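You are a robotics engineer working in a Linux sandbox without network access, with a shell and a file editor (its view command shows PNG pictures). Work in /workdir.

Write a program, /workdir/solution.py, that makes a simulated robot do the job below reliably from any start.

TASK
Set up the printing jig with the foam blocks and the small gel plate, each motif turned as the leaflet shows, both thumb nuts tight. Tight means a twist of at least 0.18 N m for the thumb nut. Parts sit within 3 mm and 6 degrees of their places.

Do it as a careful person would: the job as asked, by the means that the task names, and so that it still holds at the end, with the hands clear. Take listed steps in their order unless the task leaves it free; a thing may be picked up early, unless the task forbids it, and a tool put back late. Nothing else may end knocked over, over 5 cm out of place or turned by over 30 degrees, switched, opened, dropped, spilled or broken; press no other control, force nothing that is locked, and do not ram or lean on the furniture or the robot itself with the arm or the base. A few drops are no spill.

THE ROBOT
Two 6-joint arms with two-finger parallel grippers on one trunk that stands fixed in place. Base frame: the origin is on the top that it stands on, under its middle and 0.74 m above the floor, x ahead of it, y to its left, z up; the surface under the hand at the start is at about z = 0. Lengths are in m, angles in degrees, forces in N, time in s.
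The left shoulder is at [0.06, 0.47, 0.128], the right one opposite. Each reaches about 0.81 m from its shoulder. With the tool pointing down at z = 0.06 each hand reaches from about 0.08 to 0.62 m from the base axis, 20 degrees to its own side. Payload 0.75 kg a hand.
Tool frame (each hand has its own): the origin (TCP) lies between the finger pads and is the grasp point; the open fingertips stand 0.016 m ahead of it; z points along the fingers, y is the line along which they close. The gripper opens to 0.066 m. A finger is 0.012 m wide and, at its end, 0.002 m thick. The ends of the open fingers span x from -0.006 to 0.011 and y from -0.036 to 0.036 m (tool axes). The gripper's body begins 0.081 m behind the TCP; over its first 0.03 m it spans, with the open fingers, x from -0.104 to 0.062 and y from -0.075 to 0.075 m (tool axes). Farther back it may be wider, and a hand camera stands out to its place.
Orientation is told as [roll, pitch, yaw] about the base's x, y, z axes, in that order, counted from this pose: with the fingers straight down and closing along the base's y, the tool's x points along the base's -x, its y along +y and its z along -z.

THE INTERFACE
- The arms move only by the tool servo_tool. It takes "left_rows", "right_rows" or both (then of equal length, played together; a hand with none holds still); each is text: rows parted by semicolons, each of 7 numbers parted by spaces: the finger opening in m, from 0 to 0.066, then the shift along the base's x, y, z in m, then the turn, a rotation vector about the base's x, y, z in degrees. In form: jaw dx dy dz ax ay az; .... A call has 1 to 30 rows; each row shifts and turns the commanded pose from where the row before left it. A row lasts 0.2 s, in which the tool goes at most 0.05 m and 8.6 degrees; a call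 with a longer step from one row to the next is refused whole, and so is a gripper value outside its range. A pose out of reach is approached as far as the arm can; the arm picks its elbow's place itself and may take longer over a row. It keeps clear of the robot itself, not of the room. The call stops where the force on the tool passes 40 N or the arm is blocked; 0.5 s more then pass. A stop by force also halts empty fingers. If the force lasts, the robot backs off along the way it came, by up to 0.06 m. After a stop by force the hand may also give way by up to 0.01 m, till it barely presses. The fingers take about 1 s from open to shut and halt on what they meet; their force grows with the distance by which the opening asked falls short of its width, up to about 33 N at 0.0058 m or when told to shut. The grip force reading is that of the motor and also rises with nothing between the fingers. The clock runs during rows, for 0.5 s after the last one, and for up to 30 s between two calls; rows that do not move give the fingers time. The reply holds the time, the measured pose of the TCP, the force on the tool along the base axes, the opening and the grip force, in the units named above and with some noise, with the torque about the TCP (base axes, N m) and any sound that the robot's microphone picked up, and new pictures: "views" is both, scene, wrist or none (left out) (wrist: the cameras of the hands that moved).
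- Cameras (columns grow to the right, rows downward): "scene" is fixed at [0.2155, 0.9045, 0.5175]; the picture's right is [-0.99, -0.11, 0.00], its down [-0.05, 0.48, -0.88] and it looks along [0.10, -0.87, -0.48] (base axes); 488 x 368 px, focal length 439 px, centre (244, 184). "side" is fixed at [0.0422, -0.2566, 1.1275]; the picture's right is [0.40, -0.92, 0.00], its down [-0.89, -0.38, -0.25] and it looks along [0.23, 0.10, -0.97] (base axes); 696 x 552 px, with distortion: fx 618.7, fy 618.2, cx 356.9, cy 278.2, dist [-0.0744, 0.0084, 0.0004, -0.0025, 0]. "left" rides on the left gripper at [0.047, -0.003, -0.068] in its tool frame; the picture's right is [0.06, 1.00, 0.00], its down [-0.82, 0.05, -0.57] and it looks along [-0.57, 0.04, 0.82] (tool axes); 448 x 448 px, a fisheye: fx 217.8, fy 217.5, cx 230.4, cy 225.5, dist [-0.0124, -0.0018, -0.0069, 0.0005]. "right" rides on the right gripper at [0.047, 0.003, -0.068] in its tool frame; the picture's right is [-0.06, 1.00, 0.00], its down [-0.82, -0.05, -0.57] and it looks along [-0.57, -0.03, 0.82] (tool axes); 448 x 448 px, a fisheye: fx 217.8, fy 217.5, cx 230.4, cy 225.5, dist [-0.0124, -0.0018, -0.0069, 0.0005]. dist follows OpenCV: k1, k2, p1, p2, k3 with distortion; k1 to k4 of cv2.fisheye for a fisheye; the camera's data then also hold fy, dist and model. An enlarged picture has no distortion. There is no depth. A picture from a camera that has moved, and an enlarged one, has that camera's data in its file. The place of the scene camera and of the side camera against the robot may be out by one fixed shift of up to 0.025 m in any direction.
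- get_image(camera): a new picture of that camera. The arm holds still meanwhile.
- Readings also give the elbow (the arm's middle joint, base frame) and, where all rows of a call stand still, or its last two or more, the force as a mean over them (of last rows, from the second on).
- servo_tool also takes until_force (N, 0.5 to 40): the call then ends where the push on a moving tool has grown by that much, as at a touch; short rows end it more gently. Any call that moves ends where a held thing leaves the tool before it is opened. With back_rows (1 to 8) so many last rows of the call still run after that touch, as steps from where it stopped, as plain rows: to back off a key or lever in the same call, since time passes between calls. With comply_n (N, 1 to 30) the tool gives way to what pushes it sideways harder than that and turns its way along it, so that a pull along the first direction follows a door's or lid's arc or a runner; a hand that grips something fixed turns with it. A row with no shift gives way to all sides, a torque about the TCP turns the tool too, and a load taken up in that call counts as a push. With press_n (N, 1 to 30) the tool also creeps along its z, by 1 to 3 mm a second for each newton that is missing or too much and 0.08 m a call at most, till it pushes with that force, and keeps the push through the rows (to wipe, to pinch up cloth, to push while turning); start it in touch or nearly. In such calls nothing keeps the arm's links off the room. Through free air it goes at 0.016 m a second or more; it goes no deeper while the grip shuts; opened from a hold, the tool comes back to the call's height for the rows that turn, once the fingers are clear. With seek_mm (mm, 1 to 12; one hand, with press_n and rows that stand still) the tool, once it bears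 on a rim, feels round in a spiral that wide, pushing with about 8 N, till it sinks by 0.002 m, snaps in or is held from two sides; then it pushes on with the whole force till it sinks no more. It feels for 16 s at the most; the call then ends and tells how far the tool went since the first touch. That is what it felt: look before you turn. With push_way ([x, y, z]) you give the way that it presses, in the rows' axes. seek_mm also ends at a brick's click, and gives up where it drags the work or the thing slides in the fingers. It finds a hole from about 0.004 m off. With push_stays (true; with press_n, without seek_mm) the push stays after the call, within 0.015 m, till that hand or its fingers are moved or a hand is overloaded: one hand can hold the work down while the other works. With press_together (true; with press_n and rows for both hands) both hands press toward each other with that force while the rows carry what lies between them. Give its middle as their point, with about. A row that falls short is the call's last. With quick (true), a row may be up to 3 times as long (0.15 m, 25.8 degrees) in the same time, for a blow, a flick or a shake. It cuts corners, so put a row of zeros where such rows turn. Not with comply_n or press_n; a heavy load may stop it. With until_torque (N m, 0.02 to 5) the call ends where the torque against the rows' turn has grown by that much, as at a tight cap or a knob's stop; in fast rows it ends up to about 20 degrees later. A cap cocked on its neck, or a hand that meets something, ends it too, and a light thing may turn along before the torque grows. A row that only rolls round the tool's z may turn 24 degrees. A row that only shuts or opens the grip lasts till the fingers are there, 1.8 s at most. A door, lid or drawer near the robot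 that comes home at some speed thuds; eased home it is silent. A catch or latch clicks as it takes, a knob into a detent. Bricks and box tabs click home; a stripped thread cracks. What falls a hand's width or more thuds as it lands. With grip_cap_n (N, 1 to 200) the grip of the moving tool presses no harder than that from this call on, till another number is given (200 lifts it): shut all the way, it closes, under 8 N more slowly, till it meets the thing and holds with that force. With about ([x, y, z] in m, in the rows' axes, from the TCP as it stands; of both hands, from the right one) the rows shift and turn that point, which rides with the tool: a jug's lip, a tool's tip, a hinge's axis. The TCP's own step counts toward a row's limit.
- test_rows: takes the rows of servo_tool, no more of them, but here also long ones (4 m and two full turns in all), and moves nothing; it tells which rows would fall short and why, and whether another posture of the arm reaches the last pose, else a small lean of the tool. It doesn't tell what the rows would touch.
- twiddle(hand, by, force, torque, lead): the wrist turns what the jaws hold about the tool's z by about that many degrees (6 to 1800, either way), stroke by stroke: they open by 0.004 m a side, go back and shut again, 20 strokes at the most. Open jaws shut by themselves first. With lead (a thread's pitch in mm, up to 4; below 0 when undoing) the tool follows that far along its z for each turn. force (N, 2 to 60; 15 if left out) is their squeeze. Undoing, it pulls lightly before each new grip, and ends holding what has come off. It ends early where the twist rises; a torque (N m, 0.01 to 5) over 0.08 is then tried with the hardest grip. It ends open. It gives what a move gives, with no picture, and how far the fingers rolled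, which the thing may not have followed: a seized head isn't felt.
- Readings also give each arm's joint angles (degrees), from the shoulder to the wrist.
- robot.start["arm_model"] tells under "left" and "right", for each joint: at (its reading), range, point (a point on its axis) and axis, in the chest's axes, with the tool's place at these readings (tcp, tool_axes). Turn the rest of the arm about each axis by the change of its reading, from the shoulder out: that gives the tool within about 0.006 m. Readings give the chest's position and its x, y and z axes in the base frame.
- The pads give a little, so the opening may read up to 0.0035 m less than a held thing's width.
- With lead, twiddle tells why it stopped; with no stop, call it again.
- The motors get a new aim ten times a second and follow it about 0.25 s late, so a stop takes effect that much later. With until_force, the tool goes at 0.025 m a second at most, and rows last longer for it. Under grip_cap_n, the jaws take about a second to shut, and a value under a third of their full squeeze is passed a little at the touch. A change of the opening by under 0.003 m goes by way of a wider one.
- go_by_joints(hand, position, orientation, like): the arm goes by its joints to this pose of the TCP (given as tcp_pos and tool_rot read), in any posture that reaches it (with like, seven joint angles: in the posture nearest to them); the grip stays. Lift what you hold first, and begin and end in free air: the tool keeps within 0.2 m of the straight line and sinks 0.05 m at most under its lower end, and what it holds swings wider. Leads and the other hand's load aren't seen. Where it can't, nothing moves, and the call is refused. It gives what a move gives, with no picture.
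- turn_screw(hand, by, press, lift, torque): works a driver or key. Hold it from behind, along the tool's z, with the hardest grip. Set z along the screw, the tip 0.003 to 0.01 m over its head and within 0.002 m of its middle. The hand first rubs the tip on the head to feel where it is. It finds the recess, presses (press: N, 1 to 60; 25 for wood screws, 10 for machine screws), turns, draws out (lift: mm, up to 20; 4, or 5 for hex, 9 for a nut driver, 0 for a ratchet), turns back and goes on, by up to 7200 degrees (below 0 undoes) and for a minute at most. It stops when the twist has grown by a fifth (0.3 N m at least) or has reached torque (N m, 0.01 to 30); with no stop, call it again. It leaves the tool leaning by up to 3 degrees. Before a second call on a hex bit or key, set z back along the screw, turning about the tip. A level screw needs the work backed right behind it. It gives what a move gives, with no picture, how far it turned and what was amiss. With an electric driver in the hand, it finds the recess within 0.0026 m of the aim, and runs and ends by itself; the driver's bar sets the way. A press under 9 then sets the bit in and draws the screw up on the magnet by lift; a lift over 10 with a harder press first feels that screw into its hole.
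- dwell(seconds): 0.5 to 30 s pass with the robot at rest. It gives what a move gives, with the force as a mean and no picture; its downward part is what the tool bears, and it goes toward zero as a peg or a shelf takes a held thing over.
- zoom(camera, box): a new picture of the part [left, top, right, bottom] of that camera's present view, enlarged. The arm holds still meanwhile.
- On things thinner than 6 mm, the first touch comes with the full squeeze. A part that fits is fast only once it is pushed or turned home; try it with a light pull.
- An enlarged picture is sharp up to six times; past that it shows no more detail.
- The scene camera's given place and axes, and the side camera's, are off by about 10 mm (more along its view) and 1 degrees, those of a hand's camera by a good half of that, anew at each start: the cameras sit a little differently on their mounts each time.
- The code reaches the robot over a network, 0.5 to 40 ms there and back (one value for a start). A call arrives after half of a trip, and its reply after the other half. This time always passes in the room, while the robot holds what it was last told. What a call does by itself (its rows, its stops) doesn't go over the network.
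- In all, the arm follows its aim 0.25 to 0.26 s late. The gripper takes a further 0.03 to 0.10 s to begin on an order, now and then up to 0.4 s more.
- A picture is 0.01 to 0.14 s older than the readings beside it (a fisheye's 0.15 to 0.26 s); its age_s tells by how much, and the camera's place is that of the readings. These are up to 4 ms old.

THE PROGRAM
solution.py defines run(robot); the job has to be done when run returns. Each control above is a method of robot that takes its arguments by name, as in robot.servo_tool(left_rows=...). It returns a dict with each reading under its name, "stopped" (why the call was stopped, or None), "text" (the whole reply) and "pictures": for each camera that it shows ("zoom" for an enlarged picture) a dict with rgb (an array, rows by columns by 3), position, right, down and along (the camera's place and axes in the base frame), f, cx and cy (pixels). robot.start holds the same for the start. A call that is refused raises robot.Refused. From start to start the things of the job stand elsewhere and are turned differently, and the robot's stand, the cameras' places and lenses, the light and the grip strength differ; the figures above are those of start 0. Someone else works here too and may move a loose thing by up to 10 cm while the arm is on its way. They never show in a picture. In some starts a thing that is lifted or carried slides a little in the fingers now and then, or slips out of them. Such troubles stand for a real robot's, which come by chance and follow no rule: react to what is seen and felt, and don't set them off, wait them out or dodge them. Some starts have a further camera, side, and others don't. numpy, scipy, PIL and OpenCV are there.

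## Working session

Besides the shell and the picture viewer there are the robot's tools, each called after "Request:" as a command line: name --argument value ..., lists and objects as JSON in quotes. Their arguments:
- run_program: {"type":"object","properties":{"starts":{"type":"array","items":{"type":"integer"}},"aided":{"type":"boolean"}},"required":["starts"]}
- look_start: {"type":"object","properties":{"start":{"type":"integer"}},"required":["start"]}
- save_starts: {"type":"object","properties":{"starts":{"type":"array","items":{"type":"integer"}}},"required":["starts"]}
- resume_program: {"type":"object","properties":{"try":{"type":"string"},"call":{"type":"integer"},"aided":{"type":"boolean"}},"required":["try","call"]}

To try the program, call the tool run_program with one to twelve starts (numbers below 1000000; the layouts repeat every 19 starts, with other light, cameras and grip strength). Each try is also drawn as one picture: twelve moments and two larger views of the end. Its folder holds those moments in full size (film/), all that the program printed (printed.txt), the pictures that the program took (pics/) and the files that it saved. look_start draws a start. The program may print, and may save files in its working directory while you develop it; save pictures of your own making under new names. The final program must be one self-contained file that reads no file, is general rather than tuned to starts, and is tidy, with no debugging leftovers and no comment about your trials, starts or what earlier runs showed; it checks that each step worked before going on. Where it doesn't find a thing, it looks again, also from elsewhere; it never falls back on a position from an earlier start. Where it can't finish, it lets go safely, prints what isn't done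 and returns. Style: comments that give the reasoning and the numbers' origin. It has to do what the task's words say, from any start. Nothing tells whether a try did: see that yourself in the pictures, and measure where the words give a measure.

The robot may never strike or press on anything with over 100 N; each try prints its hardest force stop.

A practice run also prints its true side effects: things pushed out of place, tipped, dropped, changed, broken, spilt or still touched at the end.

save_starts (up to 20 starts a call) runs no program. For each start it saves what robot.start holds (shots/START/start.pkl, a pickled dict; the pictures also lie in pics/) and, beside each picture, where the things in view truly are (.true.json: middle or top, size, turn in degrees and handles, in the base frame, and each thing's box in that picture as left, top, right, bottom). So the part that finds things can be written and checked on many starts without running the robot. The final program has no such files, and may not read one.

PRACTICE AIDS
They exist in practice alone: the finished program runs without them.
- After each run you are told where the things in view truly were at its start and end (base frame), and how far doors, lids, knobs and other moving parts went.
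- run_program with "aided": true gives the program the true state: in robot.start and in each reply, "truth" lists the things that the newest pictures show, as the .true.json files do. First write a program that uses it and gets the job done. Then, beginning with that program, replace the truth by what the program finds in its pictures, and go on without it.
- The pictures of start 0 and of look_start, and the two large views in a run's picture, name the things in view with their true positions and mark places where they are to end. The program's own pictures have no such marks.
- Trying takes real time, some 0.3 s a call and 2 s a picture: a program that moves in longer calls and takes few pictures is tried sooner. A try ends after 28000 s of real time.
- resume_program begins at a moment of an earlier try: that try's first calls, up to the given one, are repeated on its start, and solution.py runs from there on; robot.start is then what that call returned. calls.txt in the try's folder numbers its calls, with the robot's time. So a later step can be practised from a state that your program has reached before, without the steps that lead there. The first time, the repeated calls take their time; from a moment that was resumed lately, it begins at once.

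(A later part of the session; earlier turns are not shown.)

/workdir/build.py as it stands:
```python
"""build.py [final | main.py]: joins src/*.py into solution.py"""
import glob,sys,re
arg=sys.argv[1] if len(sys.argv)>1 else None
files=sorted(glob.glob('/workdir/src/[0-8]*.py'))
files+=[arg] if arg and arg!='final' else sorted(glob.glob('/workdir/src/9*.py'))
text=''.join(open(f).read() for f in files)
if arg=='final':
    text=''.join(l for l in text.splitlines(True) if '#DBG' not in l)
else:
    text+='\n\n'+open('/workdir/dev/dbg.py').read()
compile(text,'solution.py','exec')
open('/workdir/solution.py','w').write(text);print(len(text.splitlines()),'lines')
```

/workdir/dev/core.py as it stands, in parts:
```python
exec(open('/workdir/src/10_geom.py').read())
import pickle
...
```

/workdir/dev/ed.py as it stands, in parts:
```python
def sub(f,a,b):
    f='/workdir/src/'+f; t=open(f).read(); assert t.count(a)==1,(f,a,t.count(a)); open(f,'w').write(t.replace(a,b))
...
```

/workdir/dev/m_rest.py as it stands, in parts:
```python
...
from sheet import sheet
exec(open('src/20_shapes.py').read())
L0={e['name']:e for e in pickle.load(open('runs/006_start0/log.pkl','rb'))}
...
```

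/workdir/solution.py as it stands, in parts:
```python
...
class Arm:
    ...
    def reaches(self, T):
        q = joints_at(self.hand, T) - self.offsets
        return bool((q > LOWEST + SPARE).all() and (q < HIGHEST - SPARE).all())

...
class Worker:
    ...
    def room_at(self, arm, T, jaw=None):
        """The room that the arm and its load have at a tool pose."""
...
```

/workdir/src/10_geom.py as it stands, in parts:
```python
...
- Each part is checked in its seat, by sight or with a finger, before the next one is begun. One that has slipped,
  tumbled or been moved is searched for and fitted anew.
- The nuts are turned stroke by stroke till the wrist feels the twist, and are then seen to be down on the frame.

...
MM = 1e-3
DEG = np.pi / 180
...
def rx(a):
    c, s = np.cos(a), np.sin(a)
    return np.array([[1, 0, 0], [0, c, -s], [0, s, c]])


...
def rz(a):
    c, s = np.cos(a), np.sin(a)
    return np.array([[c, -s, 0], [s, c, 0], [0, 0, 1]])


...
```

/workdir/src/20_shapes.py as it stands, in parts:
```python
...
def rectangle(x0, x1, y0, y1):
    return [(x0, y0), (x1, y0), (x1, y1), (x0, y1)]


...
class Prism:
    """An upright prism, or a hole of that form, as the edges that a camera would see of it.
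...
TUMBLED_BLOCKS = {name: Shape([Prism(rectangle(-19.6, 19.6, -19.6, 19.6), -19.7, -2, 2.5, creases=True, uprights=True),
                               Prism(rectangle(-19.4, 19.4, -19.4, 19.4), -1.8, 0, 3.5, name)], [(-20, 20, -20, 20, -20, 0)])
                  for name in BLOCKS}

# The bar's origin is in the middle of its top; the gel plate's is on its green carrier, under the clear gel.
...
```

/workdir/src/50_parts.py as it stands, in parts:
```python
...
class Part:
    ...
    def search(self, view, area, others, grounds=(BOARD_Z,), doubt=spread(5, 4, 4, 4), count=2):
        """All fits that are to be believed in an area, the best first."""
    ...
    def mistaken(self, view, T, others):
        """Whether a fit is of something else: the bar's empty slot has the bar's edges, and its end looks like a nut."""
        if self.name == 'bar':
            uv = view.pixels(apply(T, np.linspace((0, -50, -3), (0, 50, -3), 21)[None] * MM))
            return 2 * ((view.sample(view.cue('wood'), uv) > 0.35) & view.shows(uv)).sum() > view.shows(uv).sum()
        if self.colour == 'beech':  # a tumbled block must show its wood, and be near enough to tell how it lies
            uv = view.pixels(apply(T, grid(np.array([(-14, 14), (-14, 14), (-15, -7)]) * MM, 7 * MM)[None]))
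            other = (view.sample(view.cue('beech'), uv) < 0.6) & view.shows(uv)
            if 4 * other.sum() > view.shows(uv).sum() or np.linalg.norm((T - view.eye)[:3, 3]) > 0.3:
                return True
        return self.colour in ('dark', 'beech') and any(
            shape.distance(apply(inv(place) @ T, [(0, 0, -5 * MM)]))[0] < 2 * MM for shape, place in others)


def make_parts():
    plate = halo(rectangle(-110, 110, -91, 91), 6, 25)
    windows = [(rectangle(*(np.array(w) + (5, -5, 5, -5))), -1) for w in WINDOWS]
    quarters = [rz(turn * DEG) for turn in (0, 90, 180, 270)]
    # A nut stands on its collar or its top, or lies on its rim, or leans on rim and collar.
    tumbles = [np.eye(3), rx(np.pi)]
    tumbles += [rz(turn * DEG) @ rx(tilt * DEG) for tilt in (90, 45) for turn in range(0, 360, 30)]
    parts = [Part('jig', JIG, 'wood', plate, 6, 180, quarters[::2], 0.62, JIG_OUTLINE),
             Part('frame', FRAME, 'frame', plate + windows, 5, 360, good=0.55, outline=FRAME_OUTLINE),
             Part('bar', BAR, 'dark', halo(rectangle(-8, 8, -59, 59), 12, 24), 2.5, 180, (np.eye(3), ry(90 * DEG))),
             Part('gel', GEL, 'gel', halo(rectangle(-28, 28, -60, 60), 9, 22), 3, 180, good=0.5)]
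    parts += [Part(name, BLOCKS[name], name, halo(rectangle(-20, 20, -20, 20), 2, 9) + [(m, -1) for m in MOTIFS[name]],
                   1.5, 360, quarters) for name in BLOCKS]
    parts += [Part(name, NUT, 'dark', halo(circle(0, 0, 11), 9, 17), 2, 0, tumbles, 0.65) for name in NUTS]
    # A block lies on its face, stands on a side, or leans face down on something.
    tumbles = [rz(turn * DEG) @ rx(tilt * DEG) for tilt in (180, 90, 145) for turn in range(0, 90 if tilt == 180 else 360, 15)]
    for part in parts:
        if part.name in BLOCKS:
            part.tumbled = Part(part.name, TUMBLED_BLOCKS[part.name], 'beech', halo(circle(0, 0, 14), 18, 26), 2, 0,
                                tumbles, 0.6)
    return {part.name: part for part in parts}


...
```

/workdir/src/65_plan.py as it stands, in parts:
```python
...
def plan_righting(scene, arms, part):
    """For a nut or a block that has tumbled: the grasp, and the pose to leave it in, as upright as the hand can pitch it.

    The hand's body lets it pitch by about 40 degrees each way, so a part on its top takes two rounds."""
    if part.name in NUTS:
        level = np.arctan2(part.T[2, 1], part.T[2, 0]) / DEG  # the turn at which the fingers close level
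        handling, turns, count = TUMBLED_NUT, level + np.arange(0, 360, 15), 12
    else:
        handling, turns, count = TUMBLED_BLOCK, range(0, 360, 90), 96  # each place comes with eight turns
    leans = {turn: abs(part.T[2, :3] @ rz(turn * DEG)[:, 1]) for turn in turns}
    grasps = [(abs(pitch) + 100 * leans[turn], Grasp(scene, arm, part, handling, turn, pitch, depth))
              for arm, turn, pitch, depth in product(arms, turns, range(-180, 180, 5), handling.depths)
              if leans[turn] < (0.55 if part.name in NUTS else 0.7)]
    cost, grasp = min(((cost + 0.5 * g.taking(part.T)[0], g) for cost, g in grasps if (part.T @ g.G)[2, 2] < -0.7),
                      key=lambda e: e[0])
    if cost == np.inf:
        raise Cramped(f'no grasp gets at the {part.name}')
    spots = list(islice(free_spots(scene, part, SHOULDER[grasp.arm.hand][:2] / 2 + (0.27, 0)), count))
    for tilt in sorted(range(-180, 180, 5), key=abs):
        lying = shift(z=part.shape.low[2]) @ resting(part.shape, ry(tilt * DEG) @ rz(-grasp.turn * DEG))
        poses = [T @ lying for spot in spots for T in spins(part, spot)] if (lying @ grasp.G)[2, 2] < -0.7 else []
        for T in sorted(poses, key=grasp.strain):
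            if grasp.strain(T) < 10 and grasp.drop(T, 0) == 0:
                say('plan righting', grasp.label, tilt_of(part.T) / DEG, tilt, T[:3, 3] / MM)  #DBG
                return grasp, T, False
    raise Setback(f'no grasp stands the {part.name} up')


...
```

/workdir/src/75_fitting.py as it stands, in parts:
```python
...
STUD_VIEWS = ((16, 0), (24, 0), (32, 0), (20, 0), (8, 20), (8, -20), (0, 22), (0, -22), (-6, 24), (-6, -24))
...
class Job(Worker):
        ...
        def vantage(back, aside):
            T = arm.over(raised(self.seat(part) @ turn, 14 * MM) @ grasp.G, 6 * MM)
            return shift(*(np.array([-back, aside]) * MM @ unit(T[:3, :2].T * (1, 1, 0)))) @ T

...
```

```bash
cd /workdir && cat src/75_fitting.py src/90_main.py
```

```text
# ---------------------------------------------------------------- fitting the parts into the jig

# Each part's place in the jig (mm), in the leaflet's order: blocks row by row from the studs, bar, gel, frame, nuts.
SEATS = {'tree': (-18.4, 29.2, 10.5), 'heart': (-58.5, 29.2, 10.5), 'fish': (-18.4, -10.9, 10.5),
         'house': (-58.5, -10.9, 10.5), 'boat': (-18.4, -51, 10.5), 'moon': (-58.5, -51, 10.5),
         'bar': (-86.4, -11, 10.5), 'gel': (58.5, -11, 3.5), 'frame': (0, 0, 8),
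         'nut': (80, 72, 24), 'other nut': (-80, 72, 24)}

# The ways in, as (x, y, z in mm from the seat, lean about x and y in degrees). The pockets leave 0.7 mm of play,
# less than the arm's tremor; so each part comes in with room to spare and is pushed against its neighbours or the
# walls. The arm is soft: a command 3 mm beyond them presses with about 1 N.
WALL_WAY = ((-3, -3, 24), (-3, -3, 6), (-3, 3, 6), (4, 2, 6), (2, 2, -2))
ROW_WAY = ((-3, -3, 24), (-3, -3, 13.5), (-3, 3, 13.5), (-3, 3, 5), (4, 1, 5), (2, 0, -2))
NOOK_WAY = ((-3, -3, 24), (-3, -3, 13.5), (-3, 3, 13.5), (4, 2.5, 13.5), (2, 2, -2))
WAYS_IN = {'tree': WALL_WAY, 'heart': WALL_WAY, 'fish': WALL_WAY, 'house': NOOK_WAY, 'boat': ROW_WAY, 'moon': NOOK_WAY,
           'bar': ((-4, 0, 24), (-4, 0, 13.5), (4, 0, 13.5), (2, 0, -2)),
           # The gel plate dips one corner into its pocket, then that whole long edge. It goes on in a zigzag, as it
           # would jam like a drawer if it kept rubbing on one end wall.
           'gel': ((-4, -4, 22, -2.5, 6), (-4, -4, 11.5, -2.5, 6), (-4, 4, 11.5, -2.5, 6), (-4, 3, 8, 0, 6),
                   (6, -2.5, 8.5, 0, 6), (6, 3, 8.5, 0, 6), (5, 0, 2.5, 0, 3.5), (2, 0, -2))}

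# Points of each part's top (mm) at which a finger presses it home and feels how high it lies.
TOUCH_POINTS = {'bar': ((0, -45, 0), (0, 45, 0)), 'gel': ((0, -45, 8.5), (0, 45, 8.5)),
                'frame': ((-57, 72, 0), (57, 72, 0), (16, -55, 0)), **{name: ((0, 0, 2),) for name in BLOCKS}}

START_OF_THREAD = 6 * MM  # how far over its seat a nut rests on the stud's tip
# Right over its stud, a held nut hides it. These steps back and aside (mm) show it, if the arm reaches them.
STUD_VIEWS = ((16, 0), (24, 0), (32, 0), (20, 0), (8, 20), (8, -20), (0, 22), (0, -22), (-6, 24), (-6, -24))
# The nut's hole takes the stud from about 1 mm off. Each try aims elsewhere (mm, tool axes), most of all along the
# camera's view, as a picture tells distances least well.
STUD_AIMS = ((-0.7, 0), (-1.4, 0), (0, 0), (-1.4, 1), (-1.4, -1), (-2.4, 0), (0, 1), (0, -1), (1, 0), (-0.7, 0))
# Twists on a nut (N m). Seated, it takes 0.0065 more for each degree. TIGHT is the 0.18 asked for, with a margin
# for the reading's noise of 0.04; the fingers begin to slip at about 0.3.
DRAGGING, TIGHT = 0.07, 0.26


def nudge_range(part):
    """From how far a part is pushed to its seat, and not gripped anew. The gel plate slides in from the whole
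    ridge between the pockets (28 mm), where the blocks leave the fingers no room to grip it."""
    return (32 if part.name == 'gel' else 16) * MM


def waypoint(x, y, z, about_x=0, about_y=0):
    return pose(rx(about_x * DEG) @ ry(about_y * DEG), np.array([x, y, z]) * MM)


class Job(Worker):
    def seat(self, part):
        return self.scene.jig.T @ shift(*np.array(SEATS[part.name]) * MM)

    def misplacement(self, part, T):
        """The twist from the part's seat to its pose T."""
        return untwist(inv(self.seat(part)) @ part.turned_like(T, self.seat(part)))

    def find_jig(self, arm, view):
        """Take the jig's pose from this picture, or else from higher up. Tells whether hand and jig are as they were."""
        scene, jig, before = self.scene, self.scene.jig, self.scene.jig.T
        scene.put(jig, flat(*before[:2, 3], JIG_Z, yaw_of(before)))
        if scene.locate(view, jig, spread(0.7, 1, 2.5, 1.5)):
            return np.linalg.norm((jig.T - before)[:2, 3]) < 8 * MM
        for _ in range(2):
            self.lift(arm, 60 * MM)
            if scene.locate(arm.look(), jig):
                return False
        self.free_hand()
        self.seek(jig, jig.T[:2, 3])
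        raise Setback('the jig was not where it had been')

    def poke(self, *points):
        """Lead the end of the shut fingers down to the first point and on through the others, and up again.

        The points are in the jig's frame and may lie within what is touched. Returns where the end got to."""
        jig, options = self.scene.jig.T, []
        for arm in self.arms:
            for turn in range(0, 360, 90):
                for pitch in (0, -12, 12, -25, 25):
                    R = jig[:3, :3] @ rz(turn * DEG) @ DOWN @ ry(pitch * DEG)
                    poses = [pose(R, p - R @ TIP) for p in apply(jig, points)]
                    poses = [arm.over(poses[0], 34 * MM)] + poses
                    if all(map(arm.reaches, poses)) and self.scene.arm_room(arm, poses[0], 0) > 0:
                        turning = np.linalg.norm(rotvec(R.T @ arm.tool[:3, :3]))
                        options.append((abs(pitch) + 40 * (arm not in self.busy) + 5 * turning, arm, poses))
        if not options:
            raise Setback('no hand reaches into the jig')
        _, arm, poses = min(options, key=lambda o: o[0])
        self.use(arm)
        self.travel(arm, poses[0], 0)
        for T in poses[1:]:
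            arm.go(T, pace=5 * MM, free=False)
        end = apply(inv(jig) @ arm.tool, TIP) - 5 * MM * abs(arm.tool[2, 0]) * UP  # pitched, a corner touches first
        say('  poke', np.array(points[-1]) / MM, '->', end / MM)  #DBG
        self.lift(arm, 20 * MM)
        return end

    def press_home(self, part):
        """Press on a part's top. Returns by how much it stays too high."""
        points = (np.array(TOUCH_POINTS[part.name]) + SEATS[part.name]) * MM
        return max(self.poke(p - 6 * MM * UP)[2] - p[2] for p in points)

    def nudge(self, part, side):
        """Push a part to its seat from one side, given as an axis of the jig."""
        half = np.abs(side) @ part.shape.high
        edge = apply(inv(self.scene.jig.T) @ part.turned_like(part.T, self.seat(part)), half * side - 5 * MM * UP)
        end = np.array(SEATS[part.name]) * MM + half * side
        self.poke(edge + 10 * MM * side, np.r_[end[:2], edge[2]])

    def wiggle(self, T, radius):
        """Rub the held part round its pose T in a circle, rocking it about the vertical, so that it finds its way in."""
        circle = [flat(radius * np.cos(a), radius * np.sin(a), 0, 0.4 * DEG * radius / MM * np.sin(2 * a))
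                  for a in np.arange(0, 361, 30) * DEG]
        self.held.arm.follow([T @ step @ self.held.G for step in circle + [np.eye(4)]], free=False)

    def held_height(self):
        return self.misplacement(self.held.part, self.held.carried())[5]

    def take_aim(self, step):
        """Bring the held part to this step from its seat, and see there how it sits and where the jig stands."""
        grasp, arm, part = self.held, self.held.arm, self.held.part
        for _ in range(3):
            self.travel(arm, self.seat(part) @ step @ grasp.G)
            view = arm.look()
            self.check_hold(view)
            self.find_jig(arm, view)
            off = untwist(inv(self.seat(part) @ step) @ grasp.carried())
            if np.linalg.norm(off[3:]) < 6 * MM and np.linalg.norm(off[:3]) < 3 * DEG:
                return
        self.travel(arm, self.seat(part) @ step @ grasp.G)

    def lead_in(self, turn):
        """Lead the held part along its way in. Returns how far over its seat the fingers let it get."""
        grasp, arm, part = self.held, self.held.arm, self.held.part
        way = [waypoint(*point) @ turn for point in WAYS_IN[part.name]]
        self.take_aim(way[0])
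        seat = self.seat(part)
        drop = grasp.drop(seat @ turn, 9.5 * MM)
        if drop == np.inf:
            raise Setback(f'the {part.name} sits too deep in the fingers')
        for T in way[1:]:
            arm.go(seat @ raised(T, max(0, drop - 5 * MM - T[2, 3]) if drop else 0) @ grasp.G, pace=4 * MM, free=False)
            e = untwist(inv(seat) @ grasp.carried() @ inv(turn))  #DBG
            say('  at', T[:3, 3] / MM, '->', e[3:] / MM, e[:3] / DEG, 'drop', drop / MM)  #DBG
        return drop

    def insert(self, turn):
        """Put the held part into its seat, as deep as the fingers let it, and let it go."""
        for _ in range(4):
            deep_enough = self.lead_in(turn) + 3 * MM
            for radius in (1.5 * MM, 2.5 * MM, 3.5 * MM):
                if self.held_height() > deep_enough:
                    say('  wiggle', self.held_height() / MM)  #DBG
                    self.wiggle(raised(self.seat(self.held.part) @ turn, self.held_height() - 6 * MM), radius)
            if self.held_height() < deep_enough:
                break
        self.let_go(self.held.arm, self.held.width + 4 * MM)

    def hang_frame(self):
        """Lead the held frame down over both studs, and let it go.

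        Its holes leave 0.5 mm of play, and both at once are hard to hit. So the hole under the camera is dipped by
        3 mm and set on its stud; then the frame is swung about that stud till the other hole drops on too."""
        grasp, arm, part = self.held, self.held.arm, self.held.part
        side = np.sign(grasp.G[0, 0])
        hole = shift(side * STUDS[1][0] * MM, STUDS[1][1] * MM, -PLATE)

        def tool(seat, height, swing=0.0, dip=1.2):
            about_hole = hole @ pose(rz(swing * DEG) @ ry(side * dip * DEG)) @ inv(hole)
            return seat @ shift(z=height * MM) @ about_hole @ grasp.G

        for x, y, swing in ((0, 0, 0.6), (0, 0, 1.2), (1, 0, 1.2), (-1, 0, 1.2), (0, 1, 1.2), (0, -1, 1.2), (0, 0, 1.8)):
            # Right over it, the frame would hide too much of the jig.
            asides = [waypoint(*xy, 26) for xy in ((-35, -40), (0, -40), (-35, 0), (0, -20), (0, 0))]
            self.take_aim(next((step for step, T in ((step, self.seat(part) @ step @ grasp.G) for step in asides)
                                if arm.reaches(T) and self.room_at(arm, T) > 10 * MM), asides[-1]))
            seat = self.seat(part) @ shift(x * MM, y * MM)
            arm.go(tool(seat, 25), pace=12 * MM)
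            arm.go(tool(seat, 19.5), pace=3 * MM)
            aim = arm.settle(tool(seat, 19.5), 0.7 * MM, (inv(grasp.G) @ hole)[:3, 3])
            seat = aim @ inv(tool(seat, 19.5)) @ seat
            at = lambda: untwist(inv(self.seat(part) @ hole) @ grasp.carried() @ hole)[[3, 4, 5, 0, 1, 2]] / ([MM] * 3 + [DEG] * 3)  #DBG
            w0 = at()  #DBG
            arm.go(tool(seat, 10.5), pace=2.5 * MM, free=False)  # a harder push would tilt it in the fingers
            w1 = at()  #DBG
            arm.follow([tool(seat, 10.5, swing * np.sin(a)) for a in np.linspace(0, 2 * np.pi, 25)], free=False)
            w2 = at()  #DBG
            arm.go(tool(seat, 5, dip=0), pace=2.5 * MM, free=False)
            say('HANG', x, y, w0, w1, w2, at(), self.held_height() / MM)  #DBG
            if self.held_height() < 9 * MM:
                arm.go(tool(seat, -6, dip=0), pace=4 * MM, free=False)
                say('  hung', at())  #DBG
                if self.held_height() < 6 * MM:  # else a window has caught on a block
                    return self.let_go(arm, grasp.width + 8 * MM)
            arm.go(tool(seat, 26, dip=0), pace=4 * MM, free=False)
        raise Setback('the frame does not find its studs')

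    def bed(self, part):
        """Check that a part sits in its place, and help it in if it nearly does. Tells whether it sits."""
        for attempt in range(4):
            arm = self.busy[0]
            if attempt:
                self.lift(arm, 20 * MM, OPEN)
            view = arm.look()
            found = self.scene.locate(view, part)
            if part.name != 'frame':  # which hides the jig
                self.find_jig(arm, view)
            if not found:
                self.seek(part, part.T[:2, 3])
            below = min(0, self.misplacement(part, part.T)[5])
            if found:  # it can't lie below its seat: the picture has then misjudged how far away it is
                ray = part.T[:3, 3] - view.eye[:3, 3]
                part.T = shift(*(-below * ray / min(ray[2], -0.6 * np.linalg.norm(ray)))) @ part.T
            off = self.misplacement(part, part.T)
            say('PLACED', part.name, off[3:] / MM, off[:3] / DEG)  #DBG
            aside, high, tilt = np.abs(off[3:5]).max(), off[5], np.linalg.norm(off[:2])
            # The sunken bar's height is hard to see; a block that tilts much is wedged, and pushing makes that worse.
            if (aside > nudge_range(part) or high > (22 if part.name == 'bar' else 16) * MM or abs(off[2]) > 15 * DEG
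                    or tilt > (10 if part.name in BLOCKS else 35) * DEG):
                return False
            # Blocks and the frame show their poses well; with one stud in its hole, the frame would tilt by 2.5 degrees.
            level = tilt < (4 if part.name in BLOCKS else 1.4) * DEG and abs(off[2]) < 4 * DEG
            if part.name not in ('bar', 'gel') and level and aside < 2.5 * MM and high < 3 * MM:
                return True
            # The others fill their places, so for them the height tells all.
            if aside < (2.5 if part.name in BLOCKS else 6) * MM and abs(off[2]) < 4 * DEG:
                high = self.press_home(part)
                if high < 2.2 * MM:
                    return high > -3.5 * MM  # else the finger met nothing
            if part.name == 'frame':  # it hangs on the studs, or lies beside them
                return False
            # Push from the side that stands out or rides up.
            lean = off[3:5] + 20 * MM * np.array([-off[1], off[0]])
            self.nudge(part, np.eye(3)[np.abs(lean).argmax()] * np.sign(lean[np.abs(lean).argmax()]))
        return False

    def sight_stud(self, turn):
        """The held nut's seat, from one picture of nut and stud: the jig's pose gives it to a millimetre only."""
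        grasp, arm, part = self.held, self.held.arm, self.held.part

        def vantage(back, aside):
            T = arm.over(raised(self.seat(part) @ turn, 14 * MM) @ grasp.G, 6 * MM)
            return shift(*(np.array([-back, aside]) * MM @ unit(T[:3, :2].T * (1, 1, 0)))) @ T

        steps = [step for step in STUD_VIEWS if arm.reaches(vantage(*step)) and self.room_at(arm, vantage(*step)) > 4 * MM]
        for step in steps[:4] or [(0, 0)]:
            self.travel(arm, vantage(*step))
            view = arm.look()
            self.check_hold(view)
            if apply(grasp.G, TIP)[2] > -3.5 * MM:
                raise Setback(f'the {part.name} has slid to the ends of the fingers')
            if not self.find_jig(arm, view):
                continue
            found = fit_around(view, STUD, self.seat(part), spread(0.1, 0.1, 1.5, 0.3), 3, [(NUT, part.T)])
            say('stud', found.seen, found.share, self.misplacement(part, found.T)[3:] / MM)  #DBG
            log('stud', self.seat(part), (found.T, found.seen, found.share))  #DBG
            if found.seen > 15 and found.share > 0.55:
                return found.T
        return self.seat(part)

    def comes_loose(self, rise=5 * MM):
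        """Whether a light pull lifts the held nut by more than rise. If not, the thread has it, and it is let go.

        Of the pull of 7 mm, a loose nut follows 4 or more; a fast one, which lifts the jig's corner, mostly under 2."""
        arm, before = self.held.arm, self.held.arm.tool
        arm.go(raised(before, 7 * MM), pace=3 * MM, free=False)
        say('pull', (arm.tool - before)[2, 3] / MM, 'w', arm.width / MM)  #DBG
        if arm.tool[2, 3] - before[2, 3] > rise or arm.width < self.held.width - 6 * MM:
            return True
        arm.go(before, pace=3 * MM, free=False)
        self.let_go(arm, self.held.width + 12 * MM)
        return False

    def set_on_stud(self):
        """Set the held nut on its stud, start the thread, and let it go."""
        grasp, arm, part = self.held, self.held.arm, self.held.part
        turns = grasp.stroke(self.seat(part))
        if len(turns) < 12:
            raise Setback(f'the hand has no room to turn the {part.name}')
        for attempt, (x, y) in enumerate(STUD_AIMS):
            seat = self.sight_stud(turns[3])
            seat0 = seat  #DBG
            seat = shift(*((seat @ turns[3] @ grasp.G)[:3, :2] @ (x * MM, y * MM))) @ seat
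            over = raised(seat @ turns[3], START_OF_THREAD + 4.5 * MM) @ grasp.G
            arm.go(arm.over(over, 5 * MM), over, pace=6 * MM)
            over = arm.settle(over, 0.8 * MM, TIP)
            w0 = ((grasp.carried() - seat0)[:3, 3] @ arm.tool[:3, :3] * (1, 1, -1)) / MM  #DBG
            arm.go(raised(over, -7.5 * MM), pace=3 * MM, free=False)
            w1 = ((grasp.carried() - seat0)[:3, 3] @ arm.tool[:3, :3] * (1, 1, -1)) / MM  #DBG
            self.turn_nut(grasp, seat, turns[3:], START_OF_THREAD)
            w2 = ((grasp.carried() - seat0)[:3, 3] @ arm.tool[:3, :3] * (1, 1, -1)) / MM  #DBG
            say('ON STUD', x, y, w0, w1, w2)  #DBG
            # A nut that is let go too soon falls off, so the test is strict at first. In case the thread
            # has it after all, the nut is turned back, a little beyond where it began, before it is lifted.
            if not self.comes_loose((2.7 + 0.2 * attempt) * MM):
                return
            arm.follow([raised(seat @ T, START_OF_THREAD + 4 * MM) @ grasp.G for T in turns[::2][::-1]], free=False)
        raise Setback(f'the {part.name} does not find its stud')

    def turn_nut(self, grasp, seat, turns, height):
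        """One stroke with the fingers on the nut, which is that far over its seat. Tells whether it got tight."""
        arm = grasp.arm
        # The command keeps 3 mm under the nut, which sinks 1 mm a turn: that light push starts the thread.
        poses = [raised(seat @ T, height - 3 * MM - i * MM / 90) @ grasp.G for i, T in enumerate(turns)]
        i, twists = 0, [0, 0]
        while i < len(poses) - 1:
            # The twist is read every 24 degrees, and every 4 once the nut drags.
            before, i = i, min(i + (1 if twists[-1] > DRAGGING else 6), len(poses) - 1)
            arm.follow(poses[i:before:-2][::-1], free=False, rest=0)
            arm.roll_torques.append(arm.roll_torque)
            twists.append(arm.roll_torque - np.median(arm.roll_torques))  # most readings are of friction alone
            (twists[-1] > DRAGGING or i % 42 == 0) and say('  turn', 4 * i, 'M %.3f net %.3f' % (arm.roll_torque, twists[-1]), 'q5', arm.q[5] / DEG, self.misplacement(grasp.part, grasp.carried())[3:] / MM, arm.width / MM)  #DBG
            # The second test is for a weak grip, which slips round the nut before it gives the full twist.
            if np.mean(twists[-2:]) > TIGHT or np.median(([0] * 9 + twists)[-9:]) > 0.8 * TIGHT:
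                return True
        return False

    def nut_height(self, grasp, turn, height):
        """How far a nut, last that far over its seat, stands over it now; None if it is not on its stud."""
        arm, part, scene = grasp.arm, grasp.part, self.scene
        self.use(arm)
        self.travel(arm, arm.over(raised(self.seat(part) @ turn, height) @ grasp.G, HOVER), OPEN)
        view = arm.look()
        if not self.find_jig(arm, view):
            raise Setback('the jig had to be found anew')
        # On its stud it can only rise or sink, so a poorer fit will do than anywhere else.
        found = part.refine(view, raised(self.seat(part), height), spread(1, 1, 1, 2), scene.others(part))
        log('locate', part.name, part.T, (found.T, found.seen, found.share))  #DBG
        part.T = found.T
        if found.share < 0.55 or found.seen < 25 or np.linalg.norm(self.misplacement(part, part.T)[3:5]) > 3 * MM:
            self.seek(part, part.T[:2, 3])
        off = self.misplacement(part, part.T)
        say('NUT', found.seen, found.share, off[3:] / MM, off[:2] / DEG, 'expected', height / MM)  #DBG
        return off[5] if np.linalg.norm(off[3:5]) < 6 * MM else None

    def screw(self, part):
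        """Turn a nut on its stud till it is tight. Tells whether it is; if not, it is to be put on anew."""
        strokes = {g: g.stroke(raised(self.seat(part), 4 * MM))
                   for g in all_grasps(self.scene, self.arms, part, turns=(0,))}
        grasp = max(strokes, key=lambda g: len(strokes[g]) - 0.15 * g.cost - g.blame() + 5 * (g.arm in self.busy))
        self.chosen, turns = grasp, strokes[grasp]
        say('screw', grasp.label, 4 * len(turns))  #DBG
        arm, opening = grasp.arm, grasp.width + 12 * MM
        height, tight, turned = np.clip(self.misplacement(part, part.T)[5], 0, START_OF_THREAD), False, 0
        while turns and turned < 12:  # the thread has 6 turns
            height = self.nut_height(grasp, turns[-1 if tight else 0], height)
            if height is None or (turned > 4 and height > START_OF_THREAD - 1.5 * MM):
                return False  # it fell off, or the thread does not take
            if tight:
                if height < 2.5 * MM:
                    return True
                break
            part.T = raised(self.seat(part) @ turns[0], height)
            self.use(arm)
            self.travel(arm, arm.over(part.T @ grasp.G, HOVER), OPEN)
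            turned += len(turns) / 90
            with suppress(Setback):  # the next stroke makes up for one that fails
                self.close_on(grasp, opening)
                tight = self.turn_nut(grasp, self.seat(part), turns, height)
                height = max(0, height - len(turns) / 90 * MM)
            self.let_go(arm, opening)
        raise Setback(f'the {part.name} does not come down on the frame')

    def bring(self, part):
        """Pick a part up and take it to its place, or to where it can be gripped for that. Tells which."""
        way = [waypoint(x, y, 0, *lean) for x, y, _, *lean in WAYS_IN.get(part.name, ())]
        target, final = self.pick(part, self.seat(part), way)
        if part.name in NUTS and np.linalg.norm((part.T - self.seat(part))[:2, 3]) < 15 * MM and not self.comes_loose():
            return True
        if not final:
            self.set_down(target)
            if part.name not in NUTS and tilt_of(self.source) > 45 * DEG:  # see how it has settled
                self.seek(part, target[:2, 3])
        elif part.name in NUTS:
            self.set_on_stud()
        elif part.name == 'frame':
            self.hang_frame()
        else:
            self.insert(inv(self.seat(part)) @ target)
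        return final

    def fit_part(self, part):
        scene, reason, astray, patience = self.scene, 'it does not go in', True, 16
        while True:
            if patience <= 0:
                raise Setback(reason)
            self.chosen, patience = None, patience - 1
            try:
                self.free_hand()
                if astray or part.T is None or np.abs(self.misplacement(part, part.T)[3:]).max() > nudge_range(part):
                    astray = False  # if it slips on the way, it may well fall into its place
                    if not self.bring(part):
                        astray = True
                        continue
                if self.screw(part) if part.name in NUTS else self.bed(part):
                    break
                astray = True
            except Setback as trouble:
                reason, patience = trouble, patience - 5 * isinstance(trouble, Lost)
                say('SETBACK', trouble)  #DBG
                if isinstance(trouble, Cramped):
                    with suppress(Setback):
                        self.rake(part)
            part.failed += [self.chosen] if self.chosen else []
        scene.fitted.append(part)
        part.T = flat(*part.T[:2, 3], self.seat(part)[2, 3], yaw_of(part.T))
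        if part.name in ('bar', 'gel', 'frame'):
            scene.lock()


def run(robot):
    job = Job(robot)
    job = Job(Counted(robot))  #DBG
    try:
        job.survey()
        for name in SEATS:
            dump(job)  #DBG
            job.fit_part(job.scene.parts[name])
    except Exception as trouble:  # whatever it was, the hands must still let go and get clear
        say(traceback.format_exc())  #DBG
        missing = [name for name in SEATS if job.scene.parts[name] not in job.scene.fitted]
        print(f'Not done: {", ".join(missing)}. Stopped at the {missing[0]}: {trouble}.')
    try:
        job.finish()
    except (Setback, robot.Refused) as trouble:
        print(f'The hands could not be parked: {trouble}.')
    say('END')  #DBG
```

```bash
cd /workdir && cp -r src src_old_046 && cat > /tmp/e1.py <<'EOF'
exec(open('/workdir/dev/ed.py').read())
sub('20_shapes.py', """                               Prism(rectangle(-19.4, 19.4, -19.4, 19.4), -1.8, 0, 3.5, name)], [(-20, 20, -20, 20, -20, 0)])
""", """                               Prism(rectangle(-19.4, 19.4, -19.4, 19.4), -1.8, 0, 3.5, name)],
                              [(-20, 20, -20, 20, -20, 0)])
""")
sub('50_parts.py', """    tumbles = [rz(turn * DEG) @ rx(tilt * DEG) for tilt in (180, 90, 145) for turn in range(0, 90 if tilt == 180 else 360, 15)]
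""", """    tumbles = [rz(turn * DEG) @ rx(tilt * DEG)
               for tilt, period in ((180, 90), (90, 360), (145, 360)) for turn in range(0, period, 15)]
""")
sub('50_parts.py', '''        """Whether a fit is of something else: the bar's empty slot has the bar's edges, and its end looks like a nut."""
''', '''        """Whether a fit is of something else: the bar's empty slot has the bar's edges, its end looks like a nut,
        and a corner of the jig like a tumbled block."""
''')
sub('65_plan.py', '''    """For a nut or a block that has tumbled: the grasp, and the pose to leave it in, as upright as the hand can pitch it.
''', '''    """For a tumbled nut or block: the grasp, and the pose to leave it in, as upright as the hand can pitch it.
''')
sub('75_fitting.py', """        steps = [step for step in STUD_VIEWS if arm.reaches(vantage(*step)) and self.room_at(arm, vantage(*step)) > 4 * MM]
""", """        steps = [step for step in STUD_VIEWS
                 if arm.reaches(vantage(*step)) and self.room_at(arm, vantage(*step)) > 4 * MM]
""")
sub('10_geom.py', """  tumbled or been moved is searched for and fitted anew.
""", """  tumbled or been moved is searched for, stood upright or raked into the open if need be, and fitted anew.
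""")
EOF
cat dev/ed.py; python3 /tmp/e1.py; python3 build.py final
cat > dev/lint.py <<'EOF'
import ast, builtins, re, collections
src=open('/workdir/solution.py').read(); t=ast.parse(src)
loads=collections.Counter(); stores=set(); attrs=collections.Counter(); defs=set(); attrstores=set()
for n in ast.walk(t):
    if isinstance(n,ast.Name):
        if isinstance(n.ctx,ast.Load): loads[n.id]+=1
        else: stores.add(n.id)
    elif isinstance(n,ast.Attribute):
        if isinstance(n.ctx,ast.Load): attrs[n.attr]+=1
        else: attrstores.add(n.attr)
    elif isinstance(n,(ast.FunctionDef,ast.ClassDef)): defs.add(n.name)
    elif isinstance(n,ast.arg): stores.add(n.arg)
    elif isinstance(n,ast.alias): stores.add((n.asname or n.name).split('.')[0])
    elif isinstance(n,ast.ExceptHandler) and n.name: stores.add(n.name)
print('undefined',[k for k in loads if k not in stores|defs and not hasattr(builtins,k)])
print('unused names',[k for k in stores if k not in loads])
print('unused defs',[k for k in defs if k not in loads and k not in attrs])
print('unused attrs',[k for k in attrstores if k not in attrs])
for f in ast.walk(t):
    if isinstance(f,ast.FunctionDef):
        l={n.id for n in ast.walk(f) if isinstance(n,ast.Name) and isinstance(n.ctx,ast.Load)}
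        s={n.id for n in ast.walk(f) if isinstance(n,ast.Name) and not isinstance(n.ctx,ast.Load)}|{a.arg for a in ast.walk(f) if isinstance(a,ast.arg)}
        u=s-l-{'_','self'}
        if u: print('local unused',f.name,u)
print('long',[(i+1,len(l)) for i,l in enumerate(src.splitlines()) if len(l)>121])
for i,l in enumerate(src.splitlines()):
    if re.search(r'\b(say|log|dump|DBG|traceback|truth|trial|start \d|run \d|TODO|open\(|pickle|earlier)\b',l): print(i+1,l)
print('triple blank', len(re.findall(r'\n\n\n\n',src)), 'lines', len(src.splitlines()))
EOF
python3 dev/lint.py
```

```text
def sub(f,a,b):
    f='/workdir/src/'+f; t=open(f).read(); assert t.count(a)==1,(f,a,t.count(a)); open(f,'w').write(t.replace(a,b))
def between(f,a,b,new):
    f='/workdir/src/'+f; t=open(f).read(); assert t.count(a)==1,(f,a,t.count(a)); i=t.index(a); j=t.index(b,i); open(f,'w').write(t[:i]+new+t[j:])
2027 lines
undefined []
unused names ['cues', '_']
unused defs ['__init__']
unused attrs []
local unused edges {'eye'}
long []
498                    else -np.log(view.light / 0.42 + 0.01) / 0.5)
514     marks are the pattern's outlines (mm), each with the evidence due in it; later ones cover earlier ones."""
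908         light = np.log(view.sample(view.light, uv, cv2.INTER_LINEAR) + 0.05)
triple blank 1 lines 2027
```

```bash
cd /workdir && python3 - <<'EOF'
t=open('src/10_geom.py').read().rstrip('\n')+'\n'; open('src/10_geom.py','w').write(t)
print(repr(open('src/15_setback.py').read()[:30]))
EOF
python3 build.py final; python3 dev/lint.py; sed -n 96,112p solution.py; cp solution.py dev/solution_047.py
```

```text
'\n\nclass Setback(Exception):\n  '
2026 lines
undefined []
unused names ['cues', '_']
unused defs ['__init__']
unused attrs []
local unused edges {'eye'}
long []
497                    else -np.log(view.light / 0.42 + 0.01) / 0.5)
513     marks are the pattern's outlines (mm), each with the evidence due in it; later ones cover earlier ones."""
907         light = np.log(view.sample(view.light, uv, cv2.INTER_LINEAR) + 0.05)
triple blank 0 lines 2026


def wrap(a, period=2 * np.pi):
    return (a + period / 2) % period - period / 2


def unit(v):
    return v / (np.linalg.norm(v, axis=-1, keepdims=True) + 1e-12)


class Setback(Exception):
    """A step didn't work out; the caller looks again and tries anew."""


class Lost(Setback):
    """A search of the whole table has not found a thing."""
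```

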